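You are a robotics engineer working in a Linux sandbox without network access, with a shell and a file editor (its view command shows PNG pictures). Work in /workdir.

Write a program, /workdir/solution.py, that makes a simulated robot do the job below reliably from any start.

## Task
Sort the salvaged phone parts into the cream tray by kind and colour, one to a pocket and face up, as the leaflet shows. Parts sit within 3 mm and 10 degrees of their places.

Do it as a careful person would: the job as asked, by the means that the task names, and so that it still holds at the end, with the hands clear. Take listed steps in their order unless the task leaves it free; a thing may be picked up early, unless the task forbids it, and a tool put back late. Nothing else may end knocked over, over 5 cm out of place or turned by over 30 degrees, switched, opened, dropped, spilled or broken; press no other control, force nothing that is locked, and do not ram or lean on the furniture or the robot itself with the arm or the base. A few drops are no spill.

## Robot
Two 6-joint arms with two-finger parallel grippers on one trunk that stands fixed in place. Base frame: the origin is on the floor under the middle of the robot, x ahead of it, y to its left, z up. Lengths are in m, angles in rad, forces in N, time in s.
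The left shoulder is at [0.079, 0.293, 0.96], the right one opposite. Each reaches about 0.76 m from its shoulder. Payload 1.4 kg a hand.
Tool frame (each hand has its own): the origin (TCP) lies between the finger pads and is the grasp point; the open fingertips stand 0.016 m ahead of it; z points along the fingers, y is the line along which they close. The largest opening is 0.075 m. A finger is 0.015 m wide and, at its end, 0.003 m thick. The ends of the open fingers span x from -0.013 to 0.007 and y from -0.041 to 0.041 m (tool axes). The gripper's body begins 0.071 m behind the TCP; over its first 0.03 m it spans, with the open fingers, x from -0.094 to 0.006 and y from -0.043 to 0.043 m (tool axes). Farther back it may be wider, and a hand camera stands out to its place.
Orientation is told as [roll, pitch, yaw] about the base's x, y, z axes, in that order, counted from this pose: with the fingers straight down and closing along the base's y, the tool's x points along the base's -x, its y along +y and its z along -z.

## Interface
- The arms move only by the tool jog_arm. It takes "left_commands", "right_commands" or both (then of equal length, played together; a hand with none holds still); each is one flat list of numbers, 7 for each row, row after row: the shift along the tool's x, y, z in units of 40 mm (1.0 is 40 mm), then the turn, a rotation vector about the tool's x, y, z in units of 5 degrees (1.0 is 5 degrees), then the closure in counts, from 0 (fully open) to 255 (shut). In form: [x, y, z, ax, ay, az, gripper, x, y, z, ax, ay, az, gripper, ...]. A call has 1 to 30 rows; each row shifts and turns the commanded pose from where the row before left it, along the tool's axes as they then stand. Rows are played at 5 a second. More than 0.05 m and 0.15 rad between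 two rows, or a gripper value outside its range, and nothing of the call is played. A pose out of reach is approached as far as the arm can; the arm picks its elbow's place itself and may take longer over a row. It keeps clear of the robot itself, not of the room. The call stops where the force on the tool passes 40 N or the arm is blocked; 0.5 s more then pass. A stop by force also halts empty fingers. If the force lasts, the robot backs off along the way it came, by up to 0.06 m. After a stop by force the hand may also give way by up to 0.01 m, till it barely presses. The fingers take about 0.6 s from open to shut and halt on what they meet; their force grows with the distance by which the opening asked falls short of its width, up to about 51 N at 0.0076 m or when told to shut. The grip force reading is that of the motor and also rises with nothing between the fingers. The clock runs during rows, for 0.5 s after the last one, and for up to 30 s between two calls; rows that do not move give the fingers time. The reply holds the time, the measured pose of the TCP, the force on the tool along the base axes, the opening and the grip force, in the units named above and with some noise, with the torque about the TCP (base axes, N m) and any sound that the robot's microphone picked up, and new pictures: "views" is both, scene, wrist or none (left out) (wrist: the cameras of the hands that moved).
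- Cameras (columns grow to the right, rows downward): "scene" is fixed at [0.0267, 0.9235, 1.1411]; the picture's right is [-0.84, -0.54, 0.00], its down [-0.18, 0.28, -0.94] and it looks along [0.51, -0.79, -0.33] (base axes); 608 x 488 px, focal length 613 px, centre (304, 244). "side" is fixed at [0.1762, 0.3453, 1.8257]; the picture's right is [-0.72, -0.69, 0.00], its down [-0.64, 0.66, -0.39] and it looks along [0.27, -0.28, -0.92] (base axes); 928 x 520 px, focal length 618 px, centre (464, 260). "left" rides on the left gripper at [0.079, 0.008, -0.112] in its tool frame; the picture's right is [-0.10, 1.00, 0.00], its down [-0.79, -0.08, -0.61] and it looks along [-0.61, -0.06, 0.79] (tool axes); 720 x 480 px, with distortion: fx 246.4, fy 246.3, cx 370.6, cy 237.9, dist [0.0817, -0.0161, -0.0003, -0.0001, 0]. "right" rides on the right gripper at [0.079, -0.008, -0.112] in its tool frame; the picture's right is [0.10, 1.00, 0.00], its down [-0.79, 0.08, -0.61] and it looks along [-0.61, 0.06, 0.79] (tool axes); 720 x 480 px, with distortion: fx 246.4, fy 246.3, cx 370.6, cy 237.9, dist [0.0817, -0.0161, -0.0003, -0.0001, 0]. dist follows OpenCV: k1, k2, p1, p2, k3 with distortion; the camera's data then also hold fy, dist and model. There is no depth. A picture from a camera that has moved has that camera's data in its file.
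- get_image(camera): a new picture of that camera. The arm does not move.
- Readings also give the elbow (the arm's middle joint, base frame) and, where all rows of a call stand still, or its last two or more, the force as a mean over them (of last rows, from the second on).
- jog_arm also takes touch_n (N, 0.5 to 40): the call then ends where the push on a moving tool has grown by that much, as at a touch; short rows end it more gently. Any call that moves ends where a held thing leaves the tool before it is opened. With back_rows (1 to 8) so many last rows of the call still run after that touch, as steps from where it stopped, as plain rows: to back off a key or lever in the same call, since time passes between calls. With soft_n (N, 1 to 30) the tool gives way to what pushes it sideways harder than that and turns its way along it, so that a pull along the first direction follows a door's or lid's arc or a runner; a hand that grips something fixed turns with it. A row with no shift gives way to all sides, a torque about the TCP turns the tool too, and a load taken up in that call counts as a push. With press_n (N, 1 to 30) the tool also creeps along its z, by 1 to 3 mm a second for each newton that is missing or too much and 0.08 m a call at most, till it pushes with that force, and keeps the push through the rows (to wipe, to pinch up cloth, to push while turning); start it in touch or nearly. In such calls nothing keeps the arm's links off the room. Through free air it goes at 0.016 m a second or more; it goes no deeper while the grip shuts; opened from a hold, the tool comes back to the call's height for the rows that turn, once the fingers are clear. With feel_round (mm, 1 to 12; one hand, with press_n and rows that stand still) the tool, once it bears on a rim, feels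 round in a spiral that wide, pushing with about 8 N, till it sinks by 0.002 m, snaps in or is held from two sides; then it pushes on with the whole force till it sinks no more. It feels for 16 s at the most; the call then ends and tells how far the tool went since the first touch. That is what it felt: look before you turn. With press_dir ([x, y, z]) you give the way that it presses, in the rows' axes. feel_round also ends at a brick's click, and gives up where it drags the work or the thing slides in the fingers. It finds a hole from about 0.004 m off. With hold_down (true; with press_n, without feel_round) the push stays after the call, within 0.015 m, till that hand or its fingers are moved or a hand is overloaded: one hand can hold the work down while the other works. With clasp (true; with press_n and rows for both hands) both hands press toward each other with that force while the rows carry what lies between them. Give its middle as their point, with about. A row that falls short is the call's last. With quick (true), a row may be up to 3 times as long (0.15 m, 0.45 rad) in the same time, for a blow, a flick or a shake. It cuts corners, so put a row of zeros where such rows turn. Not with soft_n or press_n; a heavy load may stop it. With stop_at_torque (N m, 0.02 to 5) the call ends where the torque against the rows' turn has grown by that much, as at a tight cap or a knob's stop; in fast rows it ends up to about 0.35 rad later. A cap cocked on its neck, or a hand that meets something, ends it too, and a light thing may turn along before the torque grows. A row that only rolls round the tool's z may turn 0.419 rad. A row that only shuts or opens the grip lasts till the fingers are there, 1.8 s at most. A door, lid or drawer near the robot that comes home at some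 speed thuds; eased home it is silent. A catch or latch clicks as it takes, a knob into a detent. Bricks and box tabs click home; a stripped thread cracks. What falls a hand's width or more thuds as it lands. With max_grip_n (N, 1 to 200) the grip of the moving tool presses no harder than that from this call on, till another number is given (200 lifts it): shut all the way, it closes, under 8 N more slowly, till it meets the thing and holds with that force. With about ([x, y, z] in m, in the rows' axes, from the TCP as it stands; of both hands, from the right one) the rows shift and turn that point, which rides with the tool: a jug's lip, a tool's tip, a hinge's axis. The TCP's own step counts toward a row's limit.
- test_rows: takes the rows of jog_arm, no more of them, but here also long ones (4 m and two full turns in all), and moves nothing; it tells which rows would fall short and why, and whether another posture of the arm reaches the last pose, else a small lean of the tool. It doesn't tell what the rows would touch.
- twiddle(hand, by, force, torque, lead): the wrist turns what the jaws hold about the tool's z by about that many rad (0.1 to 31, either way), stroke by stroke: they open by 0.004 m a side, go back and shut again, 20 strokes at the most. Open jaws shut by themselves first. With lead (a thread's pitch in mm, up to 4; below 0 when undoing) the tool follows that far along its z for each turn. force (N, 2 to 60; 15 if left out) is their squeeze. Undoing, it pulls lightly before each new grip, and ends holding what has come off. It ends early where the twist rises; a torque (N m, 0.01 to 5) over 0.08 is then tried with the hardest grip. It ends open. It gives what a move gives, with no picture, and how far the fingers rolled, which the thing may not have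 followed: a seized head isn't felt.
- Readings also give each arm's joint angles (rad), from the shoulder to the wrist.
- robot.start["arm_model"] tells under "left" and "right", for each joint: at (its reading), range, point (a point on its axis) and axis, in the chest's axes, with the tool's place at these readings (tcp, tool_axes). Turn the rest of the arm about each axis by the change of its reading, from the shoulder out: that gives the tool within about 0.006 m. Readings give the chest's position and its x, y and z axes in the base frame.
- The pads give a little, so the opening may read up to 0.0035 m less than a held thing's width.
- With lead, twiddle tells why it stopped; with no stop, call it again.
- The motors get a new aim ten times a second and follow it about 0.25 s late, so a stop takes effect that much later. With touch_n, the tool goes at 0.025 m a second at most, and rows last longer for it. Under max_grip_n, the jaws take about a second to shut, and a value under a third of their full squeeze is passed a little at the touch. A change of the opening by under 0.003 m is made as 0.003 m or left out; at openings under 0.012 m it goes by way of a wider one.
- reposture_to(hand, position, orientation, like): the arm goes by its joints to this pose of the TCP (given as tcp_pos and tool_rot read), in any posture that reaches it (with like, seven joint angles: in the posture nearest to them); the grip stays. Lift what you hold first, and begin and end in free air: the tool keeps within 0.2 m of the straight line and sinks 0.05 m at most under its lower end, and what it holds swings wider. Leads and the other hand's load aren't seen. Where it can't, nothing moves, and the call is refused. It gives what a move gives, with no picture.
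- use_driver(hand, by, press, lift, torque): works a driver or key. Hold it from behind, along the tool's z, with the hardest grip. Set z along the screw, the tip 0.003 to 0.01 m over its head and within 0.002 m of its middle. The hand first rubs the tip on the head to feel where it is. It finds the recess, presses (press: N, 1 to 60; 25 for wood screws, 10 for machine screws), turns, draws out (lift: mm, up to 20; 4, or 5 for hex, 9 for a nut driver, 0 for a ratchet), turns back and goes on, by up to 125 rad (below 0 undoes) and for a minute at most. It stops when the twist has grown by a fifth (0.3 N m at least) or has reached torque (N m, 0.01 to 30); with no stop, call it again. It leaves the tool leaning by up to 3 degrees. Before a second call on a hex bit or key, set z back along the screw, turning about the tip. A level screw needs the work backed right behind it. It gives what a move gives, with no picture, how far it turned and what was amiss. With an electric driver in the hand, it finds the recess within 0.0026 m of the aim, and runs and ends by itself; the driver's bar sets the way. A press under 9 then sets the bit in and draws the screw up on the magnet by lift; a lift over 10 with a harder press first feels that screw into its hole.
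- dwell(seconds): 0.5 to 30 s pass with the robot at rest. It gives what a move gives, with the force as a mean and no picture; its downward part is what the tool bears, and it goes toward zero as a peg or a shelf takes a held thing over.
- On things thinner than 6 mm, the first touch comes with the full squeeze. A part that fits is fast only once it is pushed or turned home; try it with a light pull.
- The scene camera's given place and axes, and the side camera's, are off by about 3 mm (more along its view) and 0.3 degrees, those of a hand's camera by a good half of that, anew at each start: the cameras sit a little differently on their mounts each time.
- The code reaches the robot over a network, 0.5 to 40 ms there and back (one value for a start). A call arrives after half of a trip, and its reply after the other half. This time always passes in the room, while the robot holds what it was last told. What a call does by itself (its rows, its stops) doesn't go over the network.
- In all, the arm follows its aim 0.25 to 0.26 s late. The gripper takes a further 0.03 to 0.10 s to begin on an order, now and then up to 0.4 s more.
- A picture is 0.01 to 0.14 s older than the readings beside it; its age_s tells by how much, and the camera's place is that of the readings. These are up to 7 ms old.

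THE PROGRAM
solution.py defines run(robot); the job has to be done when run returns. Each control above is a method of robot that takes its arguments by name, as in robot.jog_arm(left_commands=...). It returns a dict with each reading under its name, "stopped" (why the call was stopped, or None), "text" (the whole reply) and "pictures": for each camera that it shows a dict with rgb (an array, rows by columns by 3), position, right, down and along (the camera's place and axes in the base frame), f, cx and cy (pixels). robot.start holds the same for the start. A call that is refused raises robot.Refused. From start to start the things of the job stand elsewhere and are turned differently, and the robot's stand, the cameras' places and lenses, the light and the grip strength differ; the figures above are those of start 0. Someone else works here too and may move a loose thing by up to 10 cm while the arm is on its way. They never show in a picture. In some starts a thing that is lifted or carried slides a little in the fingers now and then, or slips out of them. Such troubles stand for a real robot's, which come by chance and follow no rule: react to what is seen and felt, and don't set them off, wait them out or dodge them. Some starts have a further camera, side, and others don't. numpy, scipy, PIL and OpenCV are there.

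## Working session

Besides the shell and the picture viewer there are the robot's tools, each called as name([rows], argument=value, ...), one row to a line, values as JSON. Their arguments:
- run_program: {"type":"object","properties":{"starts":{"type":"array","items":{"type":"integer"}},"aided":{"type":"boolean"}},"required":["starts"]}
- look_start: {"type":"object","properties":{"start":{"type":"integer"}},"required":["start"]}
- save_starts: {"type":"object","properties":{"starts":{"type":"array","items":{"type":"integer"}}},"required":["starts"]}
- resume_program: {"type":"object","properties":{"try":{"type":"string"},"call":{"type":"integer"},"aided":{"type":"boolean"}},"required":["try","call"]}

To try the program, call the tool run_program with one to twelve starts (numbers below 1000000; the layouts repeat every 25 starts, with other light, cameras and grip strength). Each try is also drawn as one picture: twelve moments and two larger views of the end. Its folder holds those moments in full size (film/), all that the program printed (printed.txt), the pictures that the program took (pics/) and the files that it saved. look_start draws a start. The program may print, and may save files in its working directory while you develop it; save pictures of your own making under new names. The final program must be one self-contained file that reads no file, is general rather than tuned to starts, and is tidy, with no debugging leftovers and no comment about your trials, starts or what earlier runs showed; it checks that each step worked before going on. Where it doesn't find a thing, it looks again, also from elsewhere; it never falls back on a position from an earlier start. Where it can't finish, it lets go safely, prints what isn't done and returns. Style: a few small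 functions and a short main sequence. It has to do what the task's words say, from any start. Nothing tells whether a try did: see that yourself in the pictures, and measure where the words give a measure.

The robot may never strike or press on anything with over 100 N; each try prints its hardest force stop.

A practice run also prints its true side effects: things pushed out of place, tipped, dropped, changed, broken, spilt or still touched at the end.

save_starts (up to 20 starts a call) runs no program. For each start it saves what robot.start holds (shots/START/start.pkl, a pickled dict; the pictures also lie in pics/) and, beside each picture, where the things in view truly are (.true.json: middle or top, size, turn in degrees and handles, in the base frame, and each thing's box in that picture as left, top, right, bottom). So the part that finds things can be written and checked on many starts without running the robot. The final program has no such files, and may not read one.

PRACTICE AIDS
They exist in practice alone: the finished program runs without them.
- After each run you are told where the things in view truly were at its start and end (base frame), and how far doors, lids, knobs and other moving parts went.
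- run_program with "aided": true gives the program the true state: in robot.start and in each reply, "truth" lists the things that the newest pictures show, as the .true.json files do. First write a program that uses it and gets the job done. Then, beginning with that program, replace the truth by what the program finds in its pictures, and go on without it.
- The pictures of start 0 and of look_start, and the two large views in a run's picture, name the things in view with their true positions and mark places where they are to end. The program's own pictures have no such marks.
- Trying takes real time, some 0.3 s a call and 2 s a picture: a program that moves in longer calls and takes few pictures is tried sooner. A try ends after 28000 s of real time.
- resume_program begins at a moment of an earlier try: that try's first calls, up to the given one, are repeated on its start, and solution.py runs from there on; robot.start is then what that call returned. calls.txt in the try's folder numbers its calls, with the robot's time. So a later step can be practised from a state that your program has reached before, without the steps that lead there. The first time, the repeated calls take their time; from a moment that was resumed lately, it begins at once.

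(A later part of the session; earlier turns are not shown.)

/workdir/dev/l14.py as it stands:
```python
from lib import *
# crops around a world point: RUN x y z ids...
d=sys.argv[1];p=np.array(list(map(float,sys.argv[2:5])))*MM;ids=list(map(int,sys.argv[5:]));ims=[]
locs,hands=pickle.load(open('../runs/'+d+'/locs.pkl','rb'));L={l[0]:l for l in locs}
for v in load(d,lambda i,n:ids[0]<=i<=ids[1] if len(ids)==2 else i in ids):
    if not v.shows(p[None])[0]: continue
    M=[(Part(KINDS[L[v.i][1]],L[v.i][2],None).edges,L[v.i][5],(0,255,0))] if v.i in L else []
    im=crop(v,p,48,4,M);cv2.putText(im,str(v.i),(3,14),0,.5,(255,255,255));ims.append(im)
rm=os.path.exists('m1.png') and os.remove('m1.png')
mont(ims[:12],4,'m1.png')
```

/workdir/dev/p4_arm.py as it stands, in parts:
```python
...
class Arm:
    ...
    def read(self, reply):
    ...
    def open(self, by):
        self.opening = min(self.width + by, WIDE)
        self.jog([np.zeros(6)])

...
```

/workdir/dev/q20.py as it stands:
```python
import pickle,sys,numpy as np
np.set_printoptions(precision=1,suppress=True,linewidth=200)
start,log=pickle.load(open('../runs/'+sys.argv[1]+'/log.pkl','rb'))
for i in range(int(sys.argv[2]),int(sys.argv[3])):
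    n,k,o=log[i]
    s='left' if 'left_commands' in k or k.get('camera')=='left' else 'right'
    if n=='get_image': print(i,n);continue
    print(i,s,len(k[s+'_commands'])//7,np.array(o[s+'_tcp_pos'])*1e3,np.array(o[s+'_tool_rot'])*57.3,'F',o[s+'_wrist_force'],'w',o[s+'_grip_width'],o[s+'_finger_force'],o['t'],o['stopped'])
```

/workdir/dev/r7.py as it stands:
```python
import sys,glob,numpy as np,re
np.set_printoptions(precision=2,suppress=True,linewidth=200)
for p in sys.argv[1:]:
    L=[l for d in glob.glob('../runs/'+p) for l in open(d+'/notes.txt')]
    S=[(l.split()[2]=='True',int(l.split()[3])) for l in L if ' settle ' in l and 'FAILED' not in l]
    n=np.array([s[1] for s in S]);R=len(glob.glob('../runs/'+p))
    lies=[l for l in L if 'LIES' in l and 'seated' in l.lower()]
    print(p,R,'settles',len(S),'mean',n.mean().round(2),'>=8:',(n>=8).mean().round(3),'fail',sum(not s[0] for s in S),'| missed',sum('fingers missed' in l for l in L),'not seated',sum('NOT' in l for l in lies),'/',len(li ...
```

run_program(starts=[132,133,134,135,136,137,138,139,140,141,143,144])

```text
start 132: the program ran to its end; ended at 1159 s after 652 calls; force stops 0; side effects: none; picture: runs/044_start132/film.png
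truly, at the start (base frame, m): charge port board middle [0.541, -0.245, 0.732], turned 85.0 degrees; charge port board middle [0.605, -0.238, 0.732], turned -100.0 degrees; charge port board middle [0.531, 0.472, 0.732], turned 99.0 degrees; charge port board middle [0.594, 0.47, 0.732], turned 99.0 degrees; charge port board middle [0.533, 0.38, 0.732], turned -86.0 degrees; charge port board middle [0.408, 0.475, 0.732], turned -98.0 degrees; dual sim holder middle [0.467, -0.161, 0.731], turned -85.0 degrees; dual sim holder middle [0.534, -0.153, 0.731], turned 98.0 degrees; dual sim holder middle [0.48, -0.254, 0.731], turned 94.0 degrees; dual sim holder middle [0.35, 0.476, 0.731], turned -112.0 degrees; dual sim holder middle [0.596, -0.145, 0.731], turned -94.0 degrees; dual sim holder middle [0.589, 0.379, 0.731], turned 73.0 degrees; camera bezel middle [0.35, -0.176, 0.731], turned -101.0 degrees; camera module middle [0.642, 0.492, 0.724], turned -105.0 degrees; camera bezel middle [0.357, -0.268, 0.731], turned -71.0 degrees; camera module middle [0.627, -0.049, 0.724], turned 23.0 degrees
truly, at the end (base frame, m): charge port board middle [0.527, 0.21, 0.729], turned -89.0 degrees; charge port board middle [0.565, 0.21, 0.729], turned -91.0 degrees; charge port board middle [0.527, 0.11, 0.729], turned -90.0 degrees; charge port board middle [0.566, 0.11, 0.729], turned -91.0 degrees; charge port board middle [0.566, 0.009, 0.729], turned -90.0 degrees; charge port board middle [0.528, 0.01, 0.729], turned -90.0 degrees; dual sim holder middle [0.472, 0.045, 0.728], turned -89.0 degrees; dual sim holder middle [0.472, -0.014, 0.728], turned -89.0 degrees; dual sim holder middle [0.437, 0.045, 0.728], turned -91.0 degrees; dual sim holder middle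 [0.437, -0.014, 0.728], turned -90.0 degrees; dual sim holder middle [0.402, 0.045, 0.728], turned -90.0 degrees; dual sim holder middle [0.402, -0.014, 0.728], turned -89.0 degrees; camera bezel middle [0.411, 0.153, 0.728], turned 0.0 degrees; camera module middle [0.411, 0.207, 0.731], turned -180.0 degrees; camera bezel middle [0.41, 0.107, 0.728], turned -1.0 degrees; camera module middle [0.461, 0.207, 0.731], turned 92.0 degrees
Trouble with a bezel: it is in its pocket after all.
All parts are in their pockets.

start 133: the program ran to its end; ended at 1323 s after 728 calls; force stops 0; side effects: none; picture: runs/044_start133/film.png
truly, at the start (base frame, m): charge port board middle [0.55, -0.395, 0.732], turned 83.0 degrees; charge port board middle [0.615, -0.39, 0.732], turned -102.0 degrees; charge port board middle [0.523, 0.302, 0.732], turned 100.0 degrees; charge port board middle [0.586, 0.301, 0.732], turned 100.0 degrees; charge port board middle [0.527, 0.21, 0.732], turned -85.0 degrees; charge port board middle [0.4, 0.302, 0.732], turned -97.0 degrees; dual sim holder middle [0.48, -0.308, 0.731], turned -87.0 degrees; dual sim holder middle [0.547, -0.303, 0.731], turned 95.0 degrees; dual sim holder middle [0.489, -0.401, 0.731], turned 92.0 degrees; dual sim holder middle [0.342, 0.303, 0.731], turned -111.0 degrees; dual sim holder middle [0.61, -0.298, 0.731], turned -96.0 degrees; dual sim holder middle [0.583, 0.209, 0.731], turned 74.0 degrees; camera bezel middle [0.363, -0.317, 0.731], turned -104.0 degrees; camera module middle [0.66, 0.223, 0.724], turned 132.0 degrees; camera bezel middle [0.365, -0.409, 0.731], turned -73.0 degrees; camera module middle [0.65, -0.174, 0.724], turned -100.0 degrees
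truly, at the end (base frame, m): charge port board middle [0.528, 0.06, 0.729], turned -90.0 degrees; charge port board middle [0.567, 0.059, 0.729], turned -91.0 degrees; charge port board middle [0.528, -0.04, 0.729], turned -90.0 degrees; charge port board middle [0.566, -0.04, 0.729], turned -93.0 degrees; charge port board middle [0.567, -0.14, 0.729], turned -89.0 degrees; charge port board middle [0.528, -0.14, 0.729], turned -90.0 degrees; dual sim holder middle [0.472, -0.105, 0.728], turned -92.0 degrees; dual sim holder middle [0.472, -0.165, 0.728], turned -89.0 degrees; dual sim holder middle [0.437, -0.106, 0.728], turned -91.0 degrees; dual sim holder middle [0.437, -0.164, 0.728], turned -90.0 degrees; dual sim holder middle [0.402, -0.105, 0.728], turned -91.0 degrees; dual sim holder middle [0.402, -0.164, 0.728], turned -90.0 degrees; camera bezel middle [0.41, 0.003, 0.728], turned -89.0 degrees; camera module middle [0.462, 0.094, 0.731], turned 180.0 degrees; camera bezel middle [0.41, -0.043, 0.728], turned -92.0 degrees; camera module middle [0.461, 0.056, 0.731], turned -1.0 degrees
Trouble with a green board: it is not there.
Trouble with a module: the fingers missed it.
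All parts are in their pockets.

start 134: the program ran to its end; ended at 1172 s after 672 calls; force stops 0; side effects: none; picture: runs/044_start134/film.png
truly, at the start (base frame, m): charge port board middle [0.543, -0.336, 0.732], turned 79.0 degrees; charge port board middle [0.608, -0.336, 0.732], turned -106.0 degrees; charge port board middle [0.543, 0.4, 0.732], turned 99.0 degrees; charge port board middle [0.605, 0.398, 0.732], turned 99.0 degrees; charge port board middle [0.545, 0.308, 0.732], turned -86.0 degrees; charge port board middle [0.42, 0.403, 0.732], turned -98.0 degrees; dual sim holder middle [0.479, -0.244, 0.731], turned -91.0 degrees; dual sim holder middle [0.547, -0.244, 0.731], turned 92.0 degrees; dual sim holder middle [0.482, -0.338, 0.731], turned 88.0 degrees; dual sim holder middle [0.361, 0.404, 0.731], turned -112.0 degrees; dual sim holder middle [0.609, -0.243, 0.731], turned -100.0 degrees; dual sim holder middle [0.601, 0.306, 0.731], turned 73.0 degrees; camera bezel middle [0.361, -0.247, 0.731], turned -107.0 degrees; camera module middle [0.587, 0.416, 0.73], turned 162.0 degrees; camera bezel middle [0.358, -0.339, 0.731], turned -77.0 degrees; camera module middle [0.357, -0.203, 0.727], turned -132.0 degrees
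truly, at the end (base frame, m): charge port board middle [0.566, 0.159, 0.729], turned -91.0 degrees; charge port board middle [0.527, 0.16, 0.729], turned -90.0 degrees; charge port board middle [0.528, 0.06, 0.729], turned -89.0 degrees; charge port board middle [0.566, 0.06, 0.729], turned -91.0 degrees; charge port board middle [0.566, -0.04, 0.729], turned -90.0 degrees; charge port board middle [0.527, -0.04, 0.729], turned -88.0 degrees; dual sim holder middle [0.472, -0.005, 0.728], turned -87.0 degrees; dual sim holder middle [0.471, -0.065, 0.728], turned -91.0 degrees; dual sim holder middle [0.437, -0.005, 0.728], turned -90.0 degrees; dual sim holder middle [0.437, -0.065, 0.728], turned -89.0 degrees; dual sim holder middle [0.402, -0.006, 0.728], turned -87.0 degrees; dual sim holder middle [0.402, -0.064, 0.728], turned -88.0 degrees; camera bezel middle [0.412, 0.103, 0.728], turned 1.0 degrees; camera module middle [0.461, 0.157, 0.731], turned -1.0 degrees; camera bezel middle [0.41, 0.057, 0.728], turned -92.0 degrees; camera module middle [0.41, 0.157, 0.731], turned -90.0 degrees
All parts are in their pockets.

start 135: the program ran to its end; ended at 1586 s after 845 calls; force stops 0; side effects: none; picture: runs/044_start135/film.png
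truly, at the start (base frame, m): charge port board middle [0.565, -0.362, 0.732], turned 75.0 degrees; charge port board middle [0.63, -0.367, 0.732], turned -110.0 degrees; charge port board middle [0.569, 0.361, 0.732], turned 101.0 degrees; charge port board middle [0.632, 0.361, 0.732], turned 101.0 degrees; charge port board middle [0.574, 0.269, 0.732], turned -84.0 degrees; charge port board middle [0.446, 0.36, 0.732], turned -96.0 degrees; dual sim holder middle [0.508, -0.267, 0.731], turned -95.0 degrees; dual sim holder middle [0.575, -0.271, 0.731], turned 87.0 degrees; dual sim holder middle [0.503, -0.36, 0.731], turned 84.0 degrees; dual sim holder middle [0.388, 0.362, 0.736], turned -115.0 degrees; dual sim holder middle [0.637, -0.274, 0.731], turned -104.0 degrees; dual sim holder middle [0.63, 0.269, 0.731], turned 75.0 degrees; camera bezel middle [0.39, -0.26, 0.731], turned -111.0 degrees; camera module middle [0.343, 0.089, 0.724], turned 174.0 degrees; camera bezel middle [0.38, -0.352, 0.731], turned -81.0 degrees; camera module middle [0.673, -0.376, 0.726], turned 111.0 degrees
truly, at the end (base frame, m): charge port board middle [0.577, 0.109, 0.729], turned -92.0 degrees; charge port board middle [0.616, 0.11, 0.729], turned -89.0 degrees; charge port board middle [0.578, 0.01, 0.729], turned -90.0 degrees; charge port board middle [0.616, 0.01, 0.729], turned -91.0 degrees; charge port board middle [0.615, -0.091, 0.729], turned -90.0 degrees; charge port board middle [0.577, -0.091, 0.729], turned -91.0 degrees; dual sim holder middle [0.521, -0.056, 0.728], turned -90.0 degrees; dual sim holder middle [0.522, -0.115, 0.728], turned -89.0 degrees; dual sim holder middle [0.486, -0.056, 0.728], turned -90.0 degrees; dual sim holder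 middle [0.487, -0.114, 0.728], turned -90.0 degrees; dual sim holder middle [0.452, -0.056, 0.728], turned -92.0 degrees; dual sim holder middle [0.453, -0.115, 0.728], turned -90.0 degrees; camera bezel middle [0.461, 0.053, 0.728], turned -92.0 degrees; camera bezel middle [0.461, 0.007, 0.728], turned -90.0 degrees; camera module middle [0.512, 0.144, 0.731], turned -180.0 degrees; camera bezel middle [0.512, 0.052, 0.728], turned -90.0 degrees
Trouble with a module: it is not there.
All parts are in their pockets.

start 136: the program ran to its end; ended at 1342 s after 762 calls; force stops 0; side effects: none; picture: runs/044_start136/film.png
truly, at the start (base frame, m): charge port board middle [0.502, -0.194, 0.732], turned 82.0 degrees; charge port board middle [0.567, -0.19, 0.732], turned -102.0 degrees; charge port board middle [0.545, 0.506, 0.732], turned 102.0 degrees; charge port board middle [0.608, 0.508, 0.732], turned 103.0 degrees; charge port board middle [0.552, 0.415, 0.732], turned -82.0 degrees; charge port board middle [0.422, 0.502, 0.732], turned -95.0 degrees; dual sim holder middle [0.433, -0.106, 0.731], turned -88.0 degrees; dual sim holder middle [0.5, -0.102, 0.731], turned 95.0 degrees; dual sim holder middle [0.441, -0.199, 0.731], turned 91.0 degrees; dual sim holder middle [0.364, 0.501, 0.731], turned -109.0 degrees; dual sim holder middle [0.563, -0.097, 0.731], turned -97.0 degrees; dual sim holder middle [0.608, 0.416, 0.731], turned 76.0 degrees; camera bezel middle [0.315, -0.115, 0.731], turned -104.0 degrees; camera module middle [0.283, 0.218, 0.724], turned 26.0 degrees; camera bezel middle [0.317, -0.207, 0.731], turned -74.0 degrees; camera module middle [0.289, -0.113, 0.734], turned 22.0 degrees
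truly, at the end (base frame, m): charge port board middle [0.528, 0.26, 0.729], turned -92.0 degrees; charge port board middle [0.567, 0.26, 0.729], turned -90.0 degrees; charge port board middle [0.566, 0.16, 0.729], turned -91.0 degrees; charge port board middle [0.527, 0.16, 0.729], turned -90.0 degrees; charge port board middle [0.566, 0.061, 0.729], turned -89.0 degrees; charge port board middle [0.527, 0.06, 0.729], turned -92.0 degrees; dual sim holder middle [0.472, 0.036, 0.728], turned -90.0 degrees; dual sim holder middle [0.471, 0.096, 0.728], turned -90.0 degrees; dual sim holder middle [0.437, 0.095, 0.728], turned -90.0 degrees; dual sim holder middle [0.437, 0.036, 0.728], turned -90.0 degrees; dual sim holder middle [0.402, 0.095, 0.728], turned -90.0 degrees; dual sim holder middle [0.402, 0.036, 0.728], turned -89.0 degrees; camera bezel middle [0.411, 0.203, 0.728], turned 0.0 degrees; camera module middle [0.462, 0.257, 0.731], turned 3.0 degrees; camera module middle [0.41, 0.257, 0.731], turned 89.0 degrees; camera bezel middle [0.461, 0.204, 0.728], turned -88.0 degrees
Trouble with a blue board: it is not there.
Trouble with a module: the fingers missed it.
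Trouble with a bezel: the hand did not settle.
Trouble with a module: the hand did not settle.
All parts are in their pockets.

start 137: the program ran to its end; ended at 1396 s after 748 calls; force stops 0; side effects: none; picture: runs/044_start137/film.png
truly, at the start (base frame, m): charge port board middle [0.454, -0.273, 0.732], turned 77.0 degrees; charge port board middle [0.519, -0.274, 0.732], turned -108.0 degrees; charge port board middle [0.485, 0.446, 0.732], turned 99.0 degrees; charge port board middle [0.547, 0.444, 0.732], turned 99.0 degrees; charge port board middle [0.486, 0.354, 0.732], turned -86.0 degrees; charge port board middle [0.362, 0.45, 0.732], turned -98.0 degrees; dual sim holder middle [0.393, -0.179, 0.731], turned -93.0 degrees; dual sim holder middle [0.46, -0.181, 0.731], turned 90.0 degrees; dual sim holder middle [0.392, -0.273, 0.731], turned 86.0 degrees; dual sim holder middle [0.303, 0.452, 0.731], turned -113.0 degrees; dual sim holder middle [0.523, -0.181, 0.731], turned -102.0 degrees; dual sim holder middle [0.542, 0.352, 0.731], turned 73.0 degrees; camera bezel middle [0.275, -0.178, 0.731], turned -109.0 degrees; camera module middle [0.209, 0.061, 0.724], turned -116.0 degrees; camera bezel middle [0.269, -0.269, 0.731], turned -79.0 degrees; camera module middle [0.541, -0.146, 0.727], turned 117.0 degrees
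truly, at the end (base frame, m): charge port board middle [0.477, 0.21, 0.729], turned -90.0 degrees; charge port board middle [0.515, 0.21, 0.729], turned -91.0 degrees; charge port board middle [0.477, 0.11, 0.729], turned -89.0 degrees; charge port board middle [0.517, 0.11, 0.729], turned -90.0 degrees; charge port board middle [0.517, 0.01, 0.729], turned -90.0 degrees; charge port board middle [0.478, 0.009, 0.729], turned -92.0 degrees; dual sim holder middle [0.422, 0.045, 0.728], turned -92.0 degrees; dual sim holder middle [0.422, -0.014, 0.728], turned -90.0 degrees; dual sim holder middle [0.387, 0.045, 0.728], turned -91.0 degrees; dual sim holder middle [0.387, -0.014, 0.728], turned -91.0 degrees; dual sim holder middle [0.351, 0.045, 0.728], turned -91.0 degrees; dual sim holder middle [0.352, -0.013, 0.728], turned -92.0 degrees; camera bezel middle [0.36, 0.153, 0.728], turned -1.0 degrees; camera module middle [0.411, 0.206, 0.731], turned 2.0 degrees; camera bezel middle [0.362, 0.106, 0.728], turned 92.0 degrees; camera module middle [0.361, 0.244, 0.731], turned 87.0 degrees
Trouble with a blue board: it is not there.
Trouble with a module: it is in its pocket after all.
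All parts are in their pockets.

start 138: the program ran to its end; ended at 1268 s after 702 calls; force stops 0; side effects: none; picture: runs/044_start138/film.png
truly, at the start (base frame, m): charge port board middle [0.564, -0.317, 0.732], turned 67.0 degrees; charge port board middle [0.628, -0.331, 0.732], turned -118.0 degrees; charge port board middle [0.563, 0.415, 0.732], turned 105.0 degrees; charge port board middle [0.625, 0.42, 0.732], turned 106.0 degrees; charge port board middle [0.575, 0.324, 0.732], turned -79.0 degrees; charge port board middle [0.44, 0.405, 0.732], turned -91.0 degrees; dual sim holder middle [0.521, -0.214, 0.731], turned -103.0 degrees; dual sim holder middle [0.587, -0.228, 0.731], turned 79.0 degrees; dual sim holder middle [0.504, -0.306, 0.731], turned 76.0 degrees; dual sim holder middle [0.382, 0.4, 0.731], turned -106.0 degrees; dual sim holder middle [0.649, -0.24, 0.731], turned -112.0 degrees; dual sim holder middle [0.63, 0.329, 0.731], turned 79.0 degrees; camera bezel middle [0.406, -0.191, 0.731], turned -120.0 degrees; camera module middle [0.505, 0.271, 0.727], turned -65.0 degrees; camera bezel middle [0.383, -0.28, 0.731], turned -89.0 degrees; camera module middle [0.553, -0.287, 0.727], turned 147.0 degrees
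truly, at the end (base frame, m): charge port board middle [0.617, 0.16, 0.729], turned -90.0 degrees; charge port board middle [0.577, 0.16, 0.729], turned -90.0 degrees; charge port board middle [0.616, 0.06, 0.729], turned -89.0 degrees; charge port board middle [0.578, 0.06, 0.729], turned -90.0 degrees; charge port board middle [0.616, -0.039, 0.729], turned -91.0 degrees; charge port board middle [0.577, -0.039, 0.729], turned -90.0 degrees; dual sim holder middle [0.523, -0.004, 0.728], turned -90.0 degrees; dual sim holder middle [0.522, -0.063, 0.728], turned -90.0 degrees; dual sim holder middle [0.487, -0.004, 0.728], turned -90.0 degrees; dual sim holder middle [0.487, -0.063, 0.728], turned -89.0 degrees; dual sim holder middle [0.452, -0.004, 0.728], turned -90.0 degrees; dual sim holder middle [0.452, -0.063, 0.728], turned -90.0 degrees; camera bezel middle [0.461, 0.104, 0.728], turned -92.0 degrees; camera module middle [0.512, 0.196, 0.731], turned -91.0 degrees; camera bezel middle [0.462, 0.058, 0.728], turned -91.0 degrees; camera module middle [0.46, 0.158, 0.731], turned -180.0 degrees
Trouble with a black board: the fingers missed it.
Trouble with a module: it is not there.
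All parts are in their pockets.

start 139: the program ran to its end; ended at 1552 s after 817 calls; force stops 0; side effects: none; picture: runs/044_start139/film.png
truly, at the start (base frame, m): charge port board middle [0.519, -0.326, 0.732], turned 77.0 degrees; charge port board middle [0.583, -0.329, 0.732], turned -108.0 degrees; charge port board middle [0.571, 0.369, 0.732], turned 102.0 degrees; charge port board middle [0.634, 0.371, 0.732], turned 103.0 degrees; charge port board middle [0.579, 0.278, 0.732], turned -82.0 degrees; charge port board middle [0.449, 0.365, 0.732], turned -94.0 degrees; dual sim holder middle [0.459, -0.232, 0.731], turned -93.0 degrees; dual sim holder middle [0.526, -0.234, 0.731], turned 89.0 degrees; dual sim holder middle [0.457, -0.329, 0.736], turned 85.0 degrees; dual sim holder middle [0.39, 0.363, 0.731], turned -109.0 degrees; dual sim holder middle [0.589, -0.236, 0.731], turned -102.0 degrees; dual sim holder middle [0.635, 0.279, 0.731], turned 77.0 degrees; camera bezel middle [0.341, -0.229, 0.731], turned -110.0 degrees; camera module middle [0.354, 0.321, 0.727], turned 96.0 degrees; camera bezel middle [0.333, -0.321, 0.731], turned -80.0 degrees; camera module middle [0.448, -0.342, 0.731], turned -13.0 degrees
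truly, at the end (base frame, m): charge port board middle [0.527, 0.109, 0.729], turned -89.0 degrees; charge port board middle [0.567, 0.11, 0.729], turned -91.0 degrees; charge port board middle [0.565, 0.01, 0.729], turned -91.0 degrees; charge port board middle [0.528, 0.01, 0.729], turned -90.0 degrees; charge port board middle [0.566, -0.091, 0.729], turned -90.0 degrees; charge port board middle [0.527, -0.09, 0.729], turned -89.0 degrees; dual sim holder middle [0.472, -0.055, 0.728], turned -91.0 degrees; dual sim holder middle [0.472, -0.114, 0.728], turned -90.0 degrees; dual sim holder middle [0.437, -0.055, 0.728], turned -89.0 degrees; dual sim holder middle [0.437, -0.114, 0.728], turned -91.0 degrees; dual sim holder middle [0.403, -0.055, 0.728], turned -90.0 degrees; dual sim holder middle [0.402, -0.114, 0.728], turned -92.0 degrees; camera bezel middle [0.412, 0.053, 0.728], turned -1.0 degrees; camera module middle [0.462, 0.107, 0.731], turned 91.0 degrees; camera bezel middle [0.41, 0.007, 0.728], turned -91.0 degrees; camera module middle [0.411, 0.107, 0.731], turned -179.0 degrees
Trouble with a green board: it slipped.
Trouble with a yellow holder: it slipped.
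Trouble with a module: it is not there.
All parts are in their pockets.

start 140: the program ran to its end; ended at 1296 s after 751 calls; force stops 0; side effects: none; picture: runs/044_start140/film.png
truly, at the start (base frame, m): charge port board middle [0.49, -0.277, 0.732], turned 79.0 degrees; charge port board middle [0.555, -0.276, 0.732], turned -105.0 degrees; charge port board middle [0.559, 0.463, 0.732], turned 101.0 degrees; charge port board middle [0.622, 0.464, 0.732], turned 102.0 degrees; charge port board middle [0.565, 0.371, 0.732], turned -83.0 degrees; charge port board middle [0.437, 0.461, 0.732], turned -95.0 degrees; dual sim holder middle [0.426, -0.186, 0.731], turned -91.0 degrees; dual sim holder middle [0.493, -0.185, 0.731], turned 92.0 degrees; dual sim holder middle [0.429, -0.279, 0.731], turned 88.0 degrees; dual sim holder middle [0.378, 0.46, 0.731], turned -110.0 degrees; dual sim holder middle [0.556, -0.183, 0.731], turned -100.0 degrees; dual sim holder middle [0.621, 0.372, 0.731], turned 75.0 degrees; camera bezel middle [0.308, -0.189, 0.731], turned -107.0 degrees; camera module middle [0.313, 0.117, 0.724], turned 73.0 degrees; camera bezel middle [0.305, -0.281, 0.731], turned -77.0 degrees; camera module middle [0.53, -0.181, 0.734], turned 49.0 degrees
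truly, at the end (base frame, m): charge port board middle [0.526, 0.21, 0.729], turned -90.0 degrees; charge port board middle [0.566, 0.209, 0.729], turned -92.0 degrees; charge port board middle [0.566, 0.11, 0.729], turned -90.0 degrees; charge port board middle [0.527, 0.109, 0.729], turned -90.0 degrees; charge port board middle [0.567, 0.01, 0.729], turned -90.0 degrees; charge port board middle [0.527, 0.01, 0.729], turned -91.0 degrees; dual sim holder middle [0.472, -0.014, 0.728], turned -90.0 degrees; dual sim holder middle [0.472, 0.045, 0.728], turned -90.0 degrees; dual sim holder middle [0.437, 0.044, 0.728], turned -90.0 degrees; dual sim holder middle [0.437, -0.014, 0.728], turned -91.0 degrees; dual sim holder middle [0.402, 0.045, 0.728], turned -90.0 degrees; dual sim holder middle [0.401, -0.014, 0.728], turned -90.0 degrees; camera bezel middle [0.411, 0.154, 0.728], turned 179.0 degrees; camera module middle [0.461, 0.207, 0.731], turned 90.0 degrees; camera bezel middle [0.412, 0.107, 0.728], turned 90.0 degrees; camera module middle [0.411, 0.207, 0.731], turned 90.0 degrees
Trouble with a bezel: it is not where it was put.
All parts are in their pockets.

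start 141: the program ran to its end; ended at 1337 s after 744 calls; force stops 1, the hardest at 40 N; side effects: none; picture: runs/044_start141/film.png
truly, at the start (base frame, m): charge port board middle [0.535, -0.32, 0.732], turned 78.0 degrees; charge port board middle [0.6, -0.321, 0.732], turned -107.0 degrees; charge port board middle [0.513, 0.418, 0.732], turned 98.0 degrees; charge port board middle [0.576, 0.415, 0.732], turned 98.0 degrees; charge port board middle [0.513, 0.326, 0.732], turned -87.0 degrees; charge port board middle [0.39, 0.423, 0.732], turned -99.0 degrees; dual sim holder middle [0.473, -0.228, 0.731], turned -92.0 degrees; dual sim holder middle [0.54, -0.228, 0.731], turned 91.0 degrees; dual sim holder middle [0.474, -0.321, 0.731], turned 87.0 degrees; dual sim holder middle [0.332, 0.426, 0.731], turned -114.0 degrees; dual sim holder middle [0.603, -0.228, 0.731], turned -101.0 degrees; dual sim holder middle [0.569, 0.323, 0.731], turned 72.0 degrees; camera bezel middle [0.355, -0.228, 0.731], turned -108.0 degrees; camera module middle [0.472, 0.468, 0.727], turned -55.0 degrees; camera bezel middle [0.35, -0.32, 0.731], turned -78.0 degrees; camera module middle [0.357, -0.191, 0.727], turned -137.0 degrees
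truly, at the end (base frame, m): charge port board middle [0.568, 0.16, 0.729], turned -89.0 degrees; charge port board middle [0.529, 0.16, 0.729], turned -93.0 degrees; charge port board middle [0.529, 0.06, 0.729], turned -90.0 degrees; charge port board middle [0.567, 0.059, 0.729], turned -91.0 degrees; charge port board middle [0.567, -0.04, 0.729], turned -91.0 degrees; charge port board middle [0.529, -0.04, 0.729], turned -91.0 degrees; dual sim holder middle [0.473, -0.005, 0.728], turned -91.0 degrees; dual sim holder middle [0.473, -0.065, 0.728], turned -91.0 degrees; dual sim holder middle [0.439, -0.005, 0.728], turned -90.0 degrees; dual sim holder middle [0.438, -0.064, 0.728], turned -90.0 degrees; dual sim holder middle [0.403, -0.005, 0.728], turned -89.0 degrees; dual sim holder middle [0.403, -0.065, 0.728], turned -90.0 degrees; camera bezel middle [0.412, 0.102, 0.728], turned 1.0 degrees; camera module middle [0.412, 0.195, 0.731], turned -90.0 degrees; camera bezel middle [0.413, 0.057, 0.728], turned 0.0 degrees; camera module middle [0.412, 0.156, 0.731], turned -87.0 degrees
Trouble with a blue board: the fingers missed it.
Trouble with a red holder: it is not there.
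Trouble with a yellow holder: it is not there.
Trouble with a module: the fingers missed it.
All parts are in their pockets.

start 143: the program ran to its end; ended at 1290 s after 691 calls; force stops 0; side effects: none; picture: runs/044_start143/film.png
truly, at the start (base frame, m): charge port board middle [0.571, -0.329, 0.732], turned 72.0 degrees; charge port board middle [0.636, -0.336, 0.732], turned -112.0 degrees; charge port board middle [0.469, 0.411, 0.732], turned 101.0 degrees; charge port board middle [0.532, 0.411, 0.732], turned 101.0 degrees; charge port board middle [0.474, 0.319, 0.732], turned -84.0 degrees; charge port board middle [0.346, 0.41, 0.732], turned -96.0 degrees; dual sim holder middle [0.519, -0.23, 0.731], turned -98.0 degrees; dual sim holder middle [0.586, -0.238, 0.731], turned 85.0 degrees; dual sim holder middle [0.51, -0.324, 0.731], turned 81.0 degrees; dual sim holder middle [0.288, 0.41, 0.731], turned -111.0 degrees; dual sim holder middle [0.648, -0.244, 0.731], turned -107.0 degrees; dual sim holder middle [0.53, 0.319, 0.731], turned 75.0 degrees; camera bezel middle [0.401, -0.219, 0.731], turned -114.0 degrees; camera module middle [0.302, 0.492, 0.724], turned 69.0 degrees; camera bezel middle [0.387, -0.31, 0.731], turned -84.0 degrees; camera module middle [0.579, -0.244, 0.736], turned 61.0 degrees
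truly, at the end (base frame, m): charge port board middle [0.517, 0.16, 0.729], turned -92.0 degrees; charge port board middle [0.478, 0.159, 0.729], turned -93.0 degrees; charge port board middle [0.478, 0.059, 0.729], turned -91.0 degrees; charge port board middle [0.515, 0.06, 0.729], turned -90.0 degrees; charge port board middle [0.516, -0.041, 0.729], turned -89.0 degrees; charge port board middle [0.478, -0.04, 0.729], turned -91.0 degrees; dual sim holder middle [0.422, -0.005, 0.728], turned -88.0 degrees; dual sim holder middle [0.422, -0.064, 0.728], turned -91.0 degrees; dual sim holder middle [0.387, -0.005, 0.728], turned -91.0 degrees; dual sim holder middle [0.386, -0.064, 0.728], turned -90.0 degrees; dual sim holder middle [0.352, -0.064, 0.728], turned -91.0 degrees; dual sim holder middle [0.352, -0.005, 0.728], turned -91.0 degrees; camera bezel middle [0.412, 0.058, 0.728], turned -1.0 degrees; camera module middle [0.36, 0.156, 0.731], turned 0.0 degrees; camera bezel middle [0.36, 0.057, 0.728], turned -92.0 degrees; camera module middle [0.361, 0.195, 0.731], turned -89.0 degrees
Trouble with a green board: it is not there.
All parts are in their pockets.

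start 144: the program ran to its end; ended at 1369 s after 768 calls; force stops 0; side effects: none; picture: runs/044_start144/film.png
truly, at the start (base frame, m): charge port board middle [0.508, -0.239, 0.732], turned 84.0 degrees; charge port board middle [0.572, -0.233, 0.732], turned -101.0 degrees; charge port board middle [0.488, 0.465, 0.732], turned 96.0 degrees; charge port board middle [0.55, 0.46, 0.732], turned 96.0 degrees; charge port board middle [0.484, 0.374, 0.732], turned -89.0 degrees; charge port board middle [0.365, 0.475, 0.732], turned -101.0 degrees; dual sim holder middle [0.436, -0.153, 0.731], turned -86.0 degrees; dual sim holder middle [0.503, -0.147, 0.731], turned 96.0 degrees; dual sim holder middle [0.446, -0.246, 0.731], turned 93.0 degrees; dual sim holder middle [0.307, 0.48, 0.731], turned -116.0 degrees; dual sim holder middle [0.565, -0.14, 0.731], turned -95.0 degrees; dual sim holder middle [0.54, 0.369, 0.731], turned 70.0 degrees; camera bezel middle [0.319, -0.165, 0.731], turned -102.0 degrees; camera module middle [0.598, 0.162, 0.724], turned -61.0 degrees; camera bezel middle [0.323, -0.257, 0.731], turned -72.0 degrees; camera module middle [0.322, -0.122, 0.727], turned -106.0 degrees
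truly, at the end (base frame, m): charge port board middle [0.516, 0.21, 0.729], turned -91.0 degrees; charge port board middle [0.477, 0.21, 0.729], turned -92.0 degrees; charge port board middle [0.477, 0.109, 0.729], turned -91.0 degrees; charge port board middle [0.516, 0.11, 0.729], turned -89.0 degrees; charge port board middle [0.516, 0.01, 0.729], turned -90.0 degrees; charge port board middle [0.478, 0.01, 0.729], turned -91.0 degrees; dual sim holder middle [0.422, 0.045, 0.728], turned -89.0 degrees; dual sim holder middle [0.422, -0.015, 0.728], turned -88.0 degrees; dual sim holder middle [0.386, 0.045, 0.728], turned -89.0 degrees; dual sim holder middle [0.388, -0.014, 0.728], turned -91.0 degrees; dual sim holder middle [0.352, 0.045, 0.728], turned -92.0 degrees; dual sim holder middle [0.352, -0.014, 0.728], turned -89.0 degrees; camera bezel middle [0.362, 0.153, 0.728], turned -91.0 degrees; camera module middle [0.362, 0.246, 0.731], turned -90.0 degrees; camera bezel middle [0.36, 0.107, 0.728], turned 0.0 degrees; camera module middle [0.36, 0.207, 0.731], turned -90.0 degrees
Trouble with a yellow holder: it is in its pocket after all.
All parts are in their pockets.
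```

```bash
cd /workdir/dev; python r7.py '044*'; grep -c "TRAY MOVED" ../runs/044*/notes.txt; grep -B6 -A2 "force on" ../runs/044_start141/notes.txt | sed 's/  */ /g' | cut -c1-150; grep -B4 -A1 "fingers missed\|it slipped" ../runs/044*/notes.txt | sed 's/  */ /g; s/^.*start//; s/notes.txt//' | cut -c1-140 | head -60
```

```text
044* 12 settles 1489 mean 1.93 >=8: 0.015 fail 3 | missed 5 not seated 9 / 247 calls 740.0 stops 1
../runs/044_start132/notes.txt:0
../runs/044_start133/notes.txt:0
../runs/044_start134/notes.txt:0
../runs/044_start135/notes.txt:0
../runs/044_start136/notes.txt:0
../runs/044_start137/notes.txt:0
../runs/044_start138/notes.txt:0
../runs/044_start139/notes.txt:0
../runs/044_start140/notes.txt:0
../runs/044_start141/notes.txt:0
../runs/044_start143/notes.txt:0
../runs/044_start144/notes.txt:0
587 LIES bezel [ 0.5 0.3 0.2 8.3 -17.5 1591.6] seated
587 PLAN module [-152.3 214.3 -1.4 150.2 14.2 1048.2] 0.66 ('left', 8, 3, 0, 0) to [-17.4 135.5 0. ] s 3.2
590 locate module black share 0.8 moved [-1.5 5. 0.4 24.5] z -1.0 tilt 9.9 | loc 0.53 [0.4 0.8 1.8] view 589
591 settle True 1 [-3.1 -0.5 -1.2 0.5 31.7 -6.7]
592 locate module black share 0.71 moved [ -1. 0.6 0.5 -50.3] z -0.5 tilt 9.4 | loc None view 591
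597 settle True 5 [-0.2 0.1 -0.4 2.6 26.3 -8.9]
598 STOPPED stopped in row 1 (left hand): the force on the tool passed its limit at 40 N (the readings are from after the stop); the commanded pose is
598 shut 0.6 tip [-162. 224.3 1.8]
598 FAILED the fingers missed it
133/-636 settle True 2 [ 0.5 0.7 1.6 30.2 -31.2 26.1]
133/-637 locate module black share 0.69 moved [ -3. 1.4 -0. -142.1] z 1.1 tilt 32.2 | loc None view 636
133/-641 settle True 4 [-1.5 -0.2 -1.5 -6.6 10.3 6.1]
133/-643 shut 0.0 tip [-178. 369.4 3.2]
133/:643 FAILED the fingers missed it
133/-644 shut 0.0 tip [-178. 369.4 3.2]
--
136/-486 settle True 1 [-0. 2.4 -0.8 7.1 -1.1 5.2]
136/-487 locate module black share 0.62 moved [0.3 0.2 0.4 6.8] z 3.4 tilt 0.6 | loc None view 486
136/-489 settle True 2 [0.3 0.1 1.6 0.7 1.1 6.8]
136/-493 shut 0.5 tip [-186.6 -274.2 8.9]
136/:493 FAILED the fingers missed it
136/-494 shut 0.5 tip [-186.6 -274.2 8.8]
--
138/-280 settle True 1 [-0.5 -1.5 -0.7 5.8 13.6 -3.9]
138/-281 locate board black share 0.63 moved [ 0.3 -0. -0.1 -1.6] z 1.4 tilt 7.8 | loc 0.54 [ 0.8 -0.6 -0.2] view 280
138/-283 settle True 2 [ 0.3 -0.5 1.1 16.1 10.8 -24.7]
138/-285 shut 0.0 tip [ 40.4 -101. 3.4]
138/:285 FAILED the fingers missed it
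138/-286 shut 0.0 tip [ 40.6 -101. 3.4]
--
139/-161 obs 0.75 [0.6 1.6 2.6]
139/-161 in hand [ 1.9 0.2 -0. -2. 7.8 10. ] 0.69 wide [ 2.2 -0.4 10. ] 0.7 view 160
139/-162 STOPPED stopped in row 3 (right hand): the held thing left the tool; the commanded pose is now the measured one
139/-162 settle False 1 [ -0.4 1. 0.9 7.2 -19.7 0.2]
139/:162 FAILED it slipped
139/-163 shut 13.5 tip [84.2 1. 11.3]
--
139/-426 settle True 3 [-1. -0. -1.6 31.3 50. 35.1]
139/-428 shut 14.3 tip [ -26.4 -346.6 3.6]
139/-429 STOPPED stopped in row 3 (right hand): the held thing left the tool; the commanded pose is now the measured one
139/-429 go failed False [ 1.5 -0.5 -32.2 -0.9 -2.4 -2.1]
139/:429 FAILED it slipped
139/-430 shut 0.0 tip [ -24.9 -347.1 27.8]
--
141/-72 settle True 2 [ 1.2 -1. 2.1 -32.9 -34. 5.7]
141/-73 locate board blue share 0.85 moved [ 0. -0.1 0.1 -9.7] z -6.9 tilt 0.2 | loc 0.9 [-0.3 -0.9 -1.8] view 72
141/-74 settle True 1 [ -0.6 0.4 -0.7 -21.2 -27.5 3.3]
141/-76 shut 0.3 tip [-145. 4.6 7.2]
141/:76 FAILED the fingers missed it
141/-77 shut 0.3 tip [-145. 4.6 7.2]
--
141/-592 locate module black share 0.71 moved [ -1. 0.6 0.5 -50.3] z -0.5 tilt 9.4 | loc None view 591
141/-597 settle True 5 [-0.2 0.1 -0.4 2.6 26.3 -8.9]
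141/-598 STOPPED stopped in row 1 (left hand): the force on the tool passed its limit at 40 N (the readings are from after the stop); the co
141/-598 shut 0.6 tip [-162. 224.3 1.8]
141/:598 FAILED the fingers missed it
141/-599 shut 0.6 tip [-162.1 224.1 1.7]
```

```bash
cd /workdir/dev; OMP_NUM_THREADS=1 python q37.py '044*' '042*' | cut -c1-140
```

```text
board 144 mean [0.1 0.1 0.  5.4 0.4] std [0.8 0.6 0.4 5.9 6.1]
   tilt 042_start123 black board 4 [  3.    0.1  -2.8 -25.4 -30.5 -26.2] 0.62
   tilt 042_start123 black board 4 [  2.5   0.4  -2.5  19.1 -32.1  11.3] 0.63
   tilt 042_start123 blue board 4 [ 3.1  3.4  0.7 21.7 -8.1 21.8] 0.62
   tilt 044_start141 black board 4 [-0.2  0.5  0.1 21.1 -2.9  5.8] 0.68
   z 042_start123 blue board 4 [ 3.1  3.4  0.7 21.7 -8.1 21.8] 0.62
   z 042_start119 black board 4 [-0.6  0.2  0.6  9.1 -1.2 -3.2] 0.48
   z 042_start119 black board 4 [-0.5  0.2  0.5 12.1 -6.  -8.7] 0.47
   z 042_start119 blue board 4 [ 0.1 -0.2  0.5  5.2 -9.4 -4.2] 0.64
holder 144 mean [ -0.1   0.1   0.3  -1.9 -28.8] std [ 0.9  0.5  0.9 22.7 17.6]
   tilt 042_start123 yellow holder 3 [   3.8    1.4   -2.8   59.6 -105.5   61.7] 0.48
   tilt 042_start119 yellow holder 4 [ -0.3   1.7   0.5  96.2 -33.9   9.2] 0.54
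   tilt 044_start143 yellow holder 3 [ -0.5   0.7  -0.5  80.1 -44.4  40.2] 0.75
   tilt 042_start131 yellow holder 4 [ -0.2   0.7   0.   74.5 -44.4  15.1] 0.56
   z 042_start119 purple holder 3 [ -0.    1.6   1.9  26.9 -11.2   1.6] 0.5
   z 042_start119 purple holder 3 [ -0.5   0.4   1.8 -14.3 -32.7  15.5] 0.5
   z 042_start120 yellow holder 3 [ -1.2   0.9   1.8  26.2 -15.6  -9.6] 0.64
   z 042_start119 red holder 4 [ -0.4   1.1   1.7   1.1  -0.5 -15.1] 0.45
bezel 96 mean [ 0.1  0.2 -0.3  6.4  5.2] std [ 0.9  0.7  0.2 27.2  7.3]
   tilt 042_start119 bezel 3 [-1.9 -0.   1.1 80.2 20.4 36.3] 0.56
   tilt 044_start138 bezel 3 [ 0.   0.3 -0.9 64.4 13.3  3.7] 0.59
   tilt 042_start125 bezel 3 [ 1.1  0.1 -0.6 62.  10.8 27. ] 0.63
   tilt 042_start127 bezel 3 [ 1.2 -0.3 -0.4 54.8 16.3  9.3] 0.67
   z 042_start119 bezel 3 [-1.9 -0.   1.1 80.2 20.4 36.3] 0.56
   z 042_start129 bezel 4 [ 0.   0.2  0.1 28.1  7.6 -7.7] 0.75
   z 042_start129 bezel 4 [ 0.9 -0.8  0.1 28.1  5.4 13.5] 0.76
   z 042_start123 bezel 3 [  3.3   3.    0.1 -25.  -15.7 -37.3] 0.54
module 96 mean [  0.   -0.    0.4   7.8 -20.7] std [ 0.8  0.6  0.3 26.9 41.8]
   tilt 042_start123 module 3 [   1.4   -1.     1.9   45.1 -133.   -72.7] 0.41
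   tilt 044_start137 module 4 [  0.   -1.3   0.4 -55.  -95.2 -53.5] 0.68
   tilt 044_start140 module 4 [  0.    0.    0.2  34.7 -92.3 -11.1] 0.62
   tilt 044_start143 module 3 [-1.4 -1.1  0.4  4.  92.5  4.4] 0.69
   z 042_start123 module 3 [   1.4   -1.     1.9   45.1 -133.   -72.7] 0.41
   z 042_start123 module 4 [-1.4 -1.   1.8 -6.1  6.7  8.7] 0.41
   z 042_start123 module 3 [-2.1 -0.5  1.2 30.4 75.3 28.1] 0.39
   z 042_start119 module 3 [-1.9 -1.   1.2 16.5 58.1 30.3] 0.54
```

```bash
cd /workdir/dev; grep -v "   seen" ../runs/044_start141/notes.txt | sed 's/  */ /g; s/\[ /[/g' | awk '$1>=51 && $1<=100' | cut -c1-150; python q20.py 044_start141 69 78; python q20.py 044_start141 590 601; python l14.py 044_start141 -152 214 -1 589 604
```

```text
51 mats {'left': array([-31.3, 316. , -48. ]), 'right': array([-5. , -334.5, 0. ])}
51 PLAN blue board [54.6 -380.6 2.5 7.1 20.3 2928.6] 0.51 ('right', 16, 2, 2, 0) to [-155. -10. -1570.8] s 14.7
53 locate board blue share 0.6 moved [2.5 -0.2 -0.2 14.2] z 2.3 tilt 0.1 | loc None view 52
55 settle True 2 [1.1 -0.3 -0.9 -2.5 -10.4 -4.6]
56 locate board blue share 0.63 moved [-0.1 -0.1 -0.4 -0.2] z 2.6 tilt 0.3 | loc None view 55
58 settle True 2 [0.6 0. 0.2 -0.2 -6.3 4.1]
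59 shut 43.5 tip [59.1 -380.3 1.6]
62 refind False share 0.13 11.6 s view 61
62 obs 0.13 [-1.6 2. 0.8]
62 in hand [1.6 -0.1 1.1 9. 5.3 -11. ] 0.82 wide [1.5 1.3 3.4] 0.82 view 61
63 settle True 1 [-0.5 -1.5 -0.1 -1.6 7.9 2.9]
64 settle True 1 [-0.3 -1.3 0.7 -1.9 7.5 -4.2]
67 refind False share 0.19 10.2 s view 66
67 obs 0.19 [0.3 1.3 1.8]
67 locate board blue share 0.73 moved [-1.5 5.3 1.6 -27.4] z -5.4 tilt 2.5 | loc 0.19 [0.3 1.3 1.8] view 66
67 LIES blue board [-1.8 4.1 1.6 43. -4. -23.4] False
67 PLAN blue board [-156.8 -5.9 -5.4 37.1 30.7 -1593.9] 0.58 ('left', 22, 0, 0, 0) to [86.9 100.3 0. ] s 1.5
70 locate board blue share 0.38 moved [5.3 5.4 -1.6 11.4] z -7.0 tilt 0.3 | loc 0.91 [-3.9 5.8 -1. ] view 69
70 locate board blue share 0.86 moved [12.8 5.7 -1.3 20.6] z -6.7 tilt 0.4 | loc 0.91 [-3.9 5.8 -1. ] view 69
72 settle True 2 [1.2 -1. 2.1 -32.9 -34. 5.7]
73 locate board blue share 0.85 moved [0. -0.1 0.1 -9.7] z -6.9 tilt 0.2 | loc 0.9 [-0.3 -0.9 -1.8] view 72
74 settle True 1 [-0.6 0.4 -0.7 -21.2 -27.5 3.3]
76 shut 0.3 tip [-145. 4.6 7.2]
76 FAILED the fingers missed it
77 shut 0.3 tip [-145. 4.6 7.2]
78 EXAMINE [-145. 4.6 0. ]
85 there blue board [-144. -0.5 -6.9 6.1 1.5 -1577.5] 0.64 False
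85 PLAN blue board [-144. -0.5 -6.9 6.1 1.5 -1577.5] 0.64 ('left', 0, 1, 1, 0) to [-155. -45. -785.4] s 22.1
87 locate board blue share 0.82 moved [0. 0. -0. 0.9] z -6.9 tilt 0.3 | loc 0.99 [-0.5 0.8 -1.3] view 86
88 settle True 1 [-2.2 1.9 -2.1 19.8 7.1 -1. ]
89 locate board blue share 0.79 moved [-0.1 -0. 0.3 1. ] z -6.7 tilt 0.3 | loc 0.96 [0.7 -0. -0.8] view 88
90 settle True 1 [-0.4 -0.2 -0.1 11.8 5.5 0.8]
92 shut 22.4 tip [-156.5 -0.1 -7.3]
95 obs 0.96 [-1.1 -0. -1.4]
95 in hand [0.1 0. -0.1 -1.6 0.7 -1.2] 0.7 wide [0.3 -0.5 5.3] 0.71 view 94
97 settle True 2 [0.3 -2. 1.7 -3.4 -7.5 -4. ]
99 settle True 2 [-1.7 -0.6 0. -0.3 -0.4 -4.3]
69 get_image
70 left 3 [333.3  53.2 766.3] [  5.6 -23.3 -94.4] F [-0.4, -0.5, 0.6] w 0.054 0.1 178.1 None
71 left 3 [338.3  51.6 772.2] [  6.6 -24.2 -94. ] F [2.3, -2.8, -2.6] w 0.054 0.1 179.2 None
72 get_image
73 left 3 [336.3  52.6 763.2] [  6.1 -23.6 -94.7] F [-1.3, 0.7, 1.4] w 0.054 0.0 180.6 None
74 left 3 [336.7  52.5 756.8] [  4.2 -22.5 -94.2] F [-2.0, 2.3, 2.0] w 0.054 0.0 181.7 None
75 left 1 [336.7  51.7 757.1] [  3.9 -22.5 -94.2] F [-1.2, 0.3, 1.3] w 0.0003 0.0 185.5 None
76 left 1 [336.7  51.7 757.1] [  3.9 -22.5 -94.2] F [-0.5, 1.7, 0.6] w 0.0003 0.1 186.2 None
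77 left 1 [337.4  51.  757.3] [  4.  -22.6 -94.3] F [-0.8, 0.7, 1.7] w 0.0065 0.0 187.1 None
590 left 3 [324.3 276.1 754.7] [  2.4  -8.  -30.8] F [-1.4, -1.2, 1.6] w 0.0236 0.0 1095.3 None
591 get_image
592 left 5 [326.1 277.6 745.2] [  2.8  -7.8 -33.6] F [0.0, -1.3, 1.5] w 0.0236 0.1 1098.0 None
593 left 2 [328.5 276.7 748.6] [  3.   -8.4 -33. ] F [2.4, -0.5, -1.8] w 0.0236 0.1 1099.0 None
594 left 5 [324.9 277.5 744.2] [  2.6  -7.5 -33.5] F [-1.5, 0.1, 1.9] w 0.0236 0.0 1100.5 None
595 left 2 [327.1 276.8 748.2] [  2.9  -8.2 -33.2] F [2.4, -0.8, -1.9] w 0.0236 0.1 1101.4 None
596 left 5 [326.3 276.8 746.3] [  2.7  -8.1 -34.4] F [-0.2, -0.2, 1.9] w 0.0236 0.0 1103.0 None
597 left 1 [324.8 277.9 746.4] [  2.7  -7.5 -34.4] F [1.0, 0.2, -0.7] w 0.0006 0.1 1104.7 stopped in row 1 (left hand): the force on the tool passed its limit at 40 N (the readings are from after the stop); the commanded pose is now the measured one
598 left 1 [324.8 277.8 746.3] [  2.6  -7.5 -34.5] F [0.1, 0.7, 0.0] w 0.0006 0.1 1105.5 None
599 left 1 [324.7 277.9 746.3] [  2.7  -7.5 -34.5] F [1.3, -0.7, 0.6] w 0.0072 0.0 1106.2 None
600 left 4 [326.1 277.8 775.3] [  2.9  -8.  -34.5] F [-0.4, 0.0, -2.0] w 0.0072 0.0 1107.5 None
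```

View /workdir/dev/m1.png

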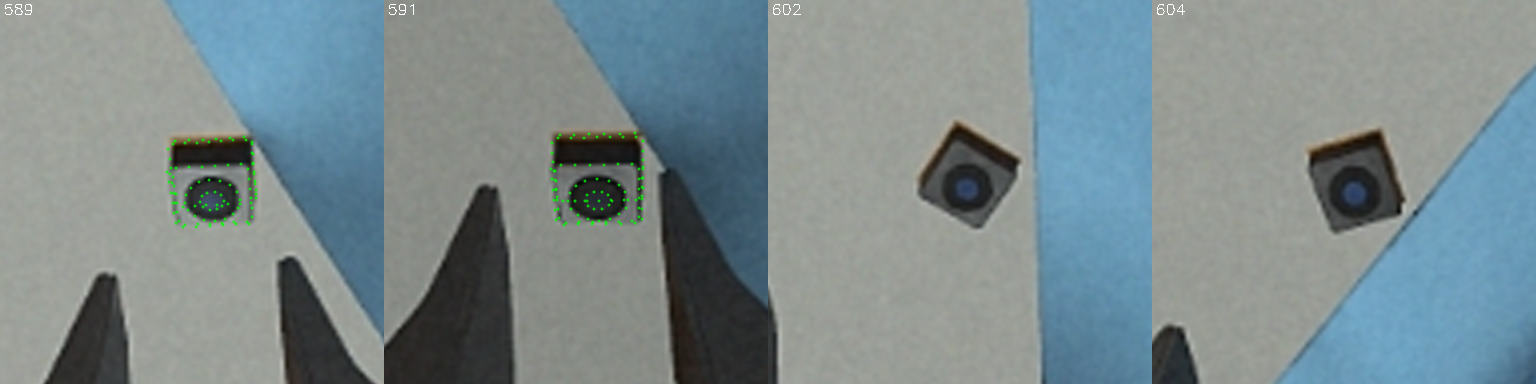

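```bash
cd /workdir/dev; mkdir -p bak/v16; cp p[0-9]_*.py log.py bak/v16/; cat p[0-9]_*.py > /tmp/all.py; for n in 120 130 140; do awk -v n=$n 'length>n' /tmp/all.py | wc -l; done; python -c "
import importlib.util as u
print([m for m in ('black','yapf','autopep8','pyflakes','pycodestyle','ruff') if u.find_spec(m)])
import ast,re,collections
s=open('/tmp/all.py').read();t=ast.parse(s)
c=collections.Counter(re.findall(r'[A-Za-z_]\w*',s))
names=set()
for n in ast.walk(t):
    if isinstance(n,(ast.FunctionDef,ast.ClassDef)): names.add(n.name)
    if isinstance(n,ast.Name) and isinstance(n.ctx,ast.Store): names.add(n.id)
    if isinstance(n,ast.Attribute) and isinstance(n.ctx,ast.Store): names.add(n.attr)
    if isinstance(n,ast.alias): names.add(n.asname or n.name)
print([n for n in names if c[n]<2])
for f in ast.walk(t):
    if isinstance(f,ast.FunctionDef):
        st={n.id for n in ast.walk(f) if isinstance(n,ast.Name) and isinstance(n.ctx,ast.Store)}|{a.arg for a in f.args.args}
        ld={n.id for n in ast.walk(f) if isinstance(n,ast.Name) and isinstance(n.ctx,ast.Load)}
        if st-ld-{'_'}: print('unused',f.name,st-ld-{'_'})
print(sorted(((f.end_lineno-f.lineno+1,f.name) for f in ast.walk(t) if isinstance(f,ast.FunctionDef)),reverse=True)[:14])
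print([f.name for f in ast.walk(t) if isinstance(f,(ast.FunctionDef,ast.ClassDef)) and not ast.get_docstring(f)])
"
```

```text
125
76
23
[]
['__str__', 'run']
[(30, 'place'), (27, 'pick'), (26, 'find_tray'), (24, 'colour_of'), (23, 'carry'), (20, 'profiles'), (20, 'plan'), (20, 'fit'), (19, 'run'), (19, 'fill'), (17, 'observe'), (17, 'matches'), (16, 'settle'), (16, 'draw_out')]
['unit', 'turn', 'pose', 'level', 'heading', 'flattened', 'apply', 'moved', 'raised', 'diff', 'gap', 'rect', 'disc', 'rounded', 'placed', 'Kind', 'finger_edges', 'gripper_hulls', 'sample', 'nearest_peaks', 'best_turn', 'hindmost', 'Scene', 'Grip', 'rise', 'travel', 'park', 'take_turn', 'search_table', 'Failed', 'need', 'holding', 'let_go', 'run', 'tall', '__str__', 'edges', 'top', 'outline', 'touches', 'like', 'fills', '__init__', 'pixels', 'shows_well', 'logs', 'off', '__init__', 'forward', 'model', 'true', 'T', 'base', 'solve', 'read', 'jog', 'go', 'shut', 'open', 'reckoned', 'look', '__init__', 'draw_ground', 'height', 'in_tray', 'was_examined', 'move_tray', 'locate', 'forget', 'under_rim', 'filling', 'was_dropped', 'loose', 'landmarks', 'width', 'span']
```

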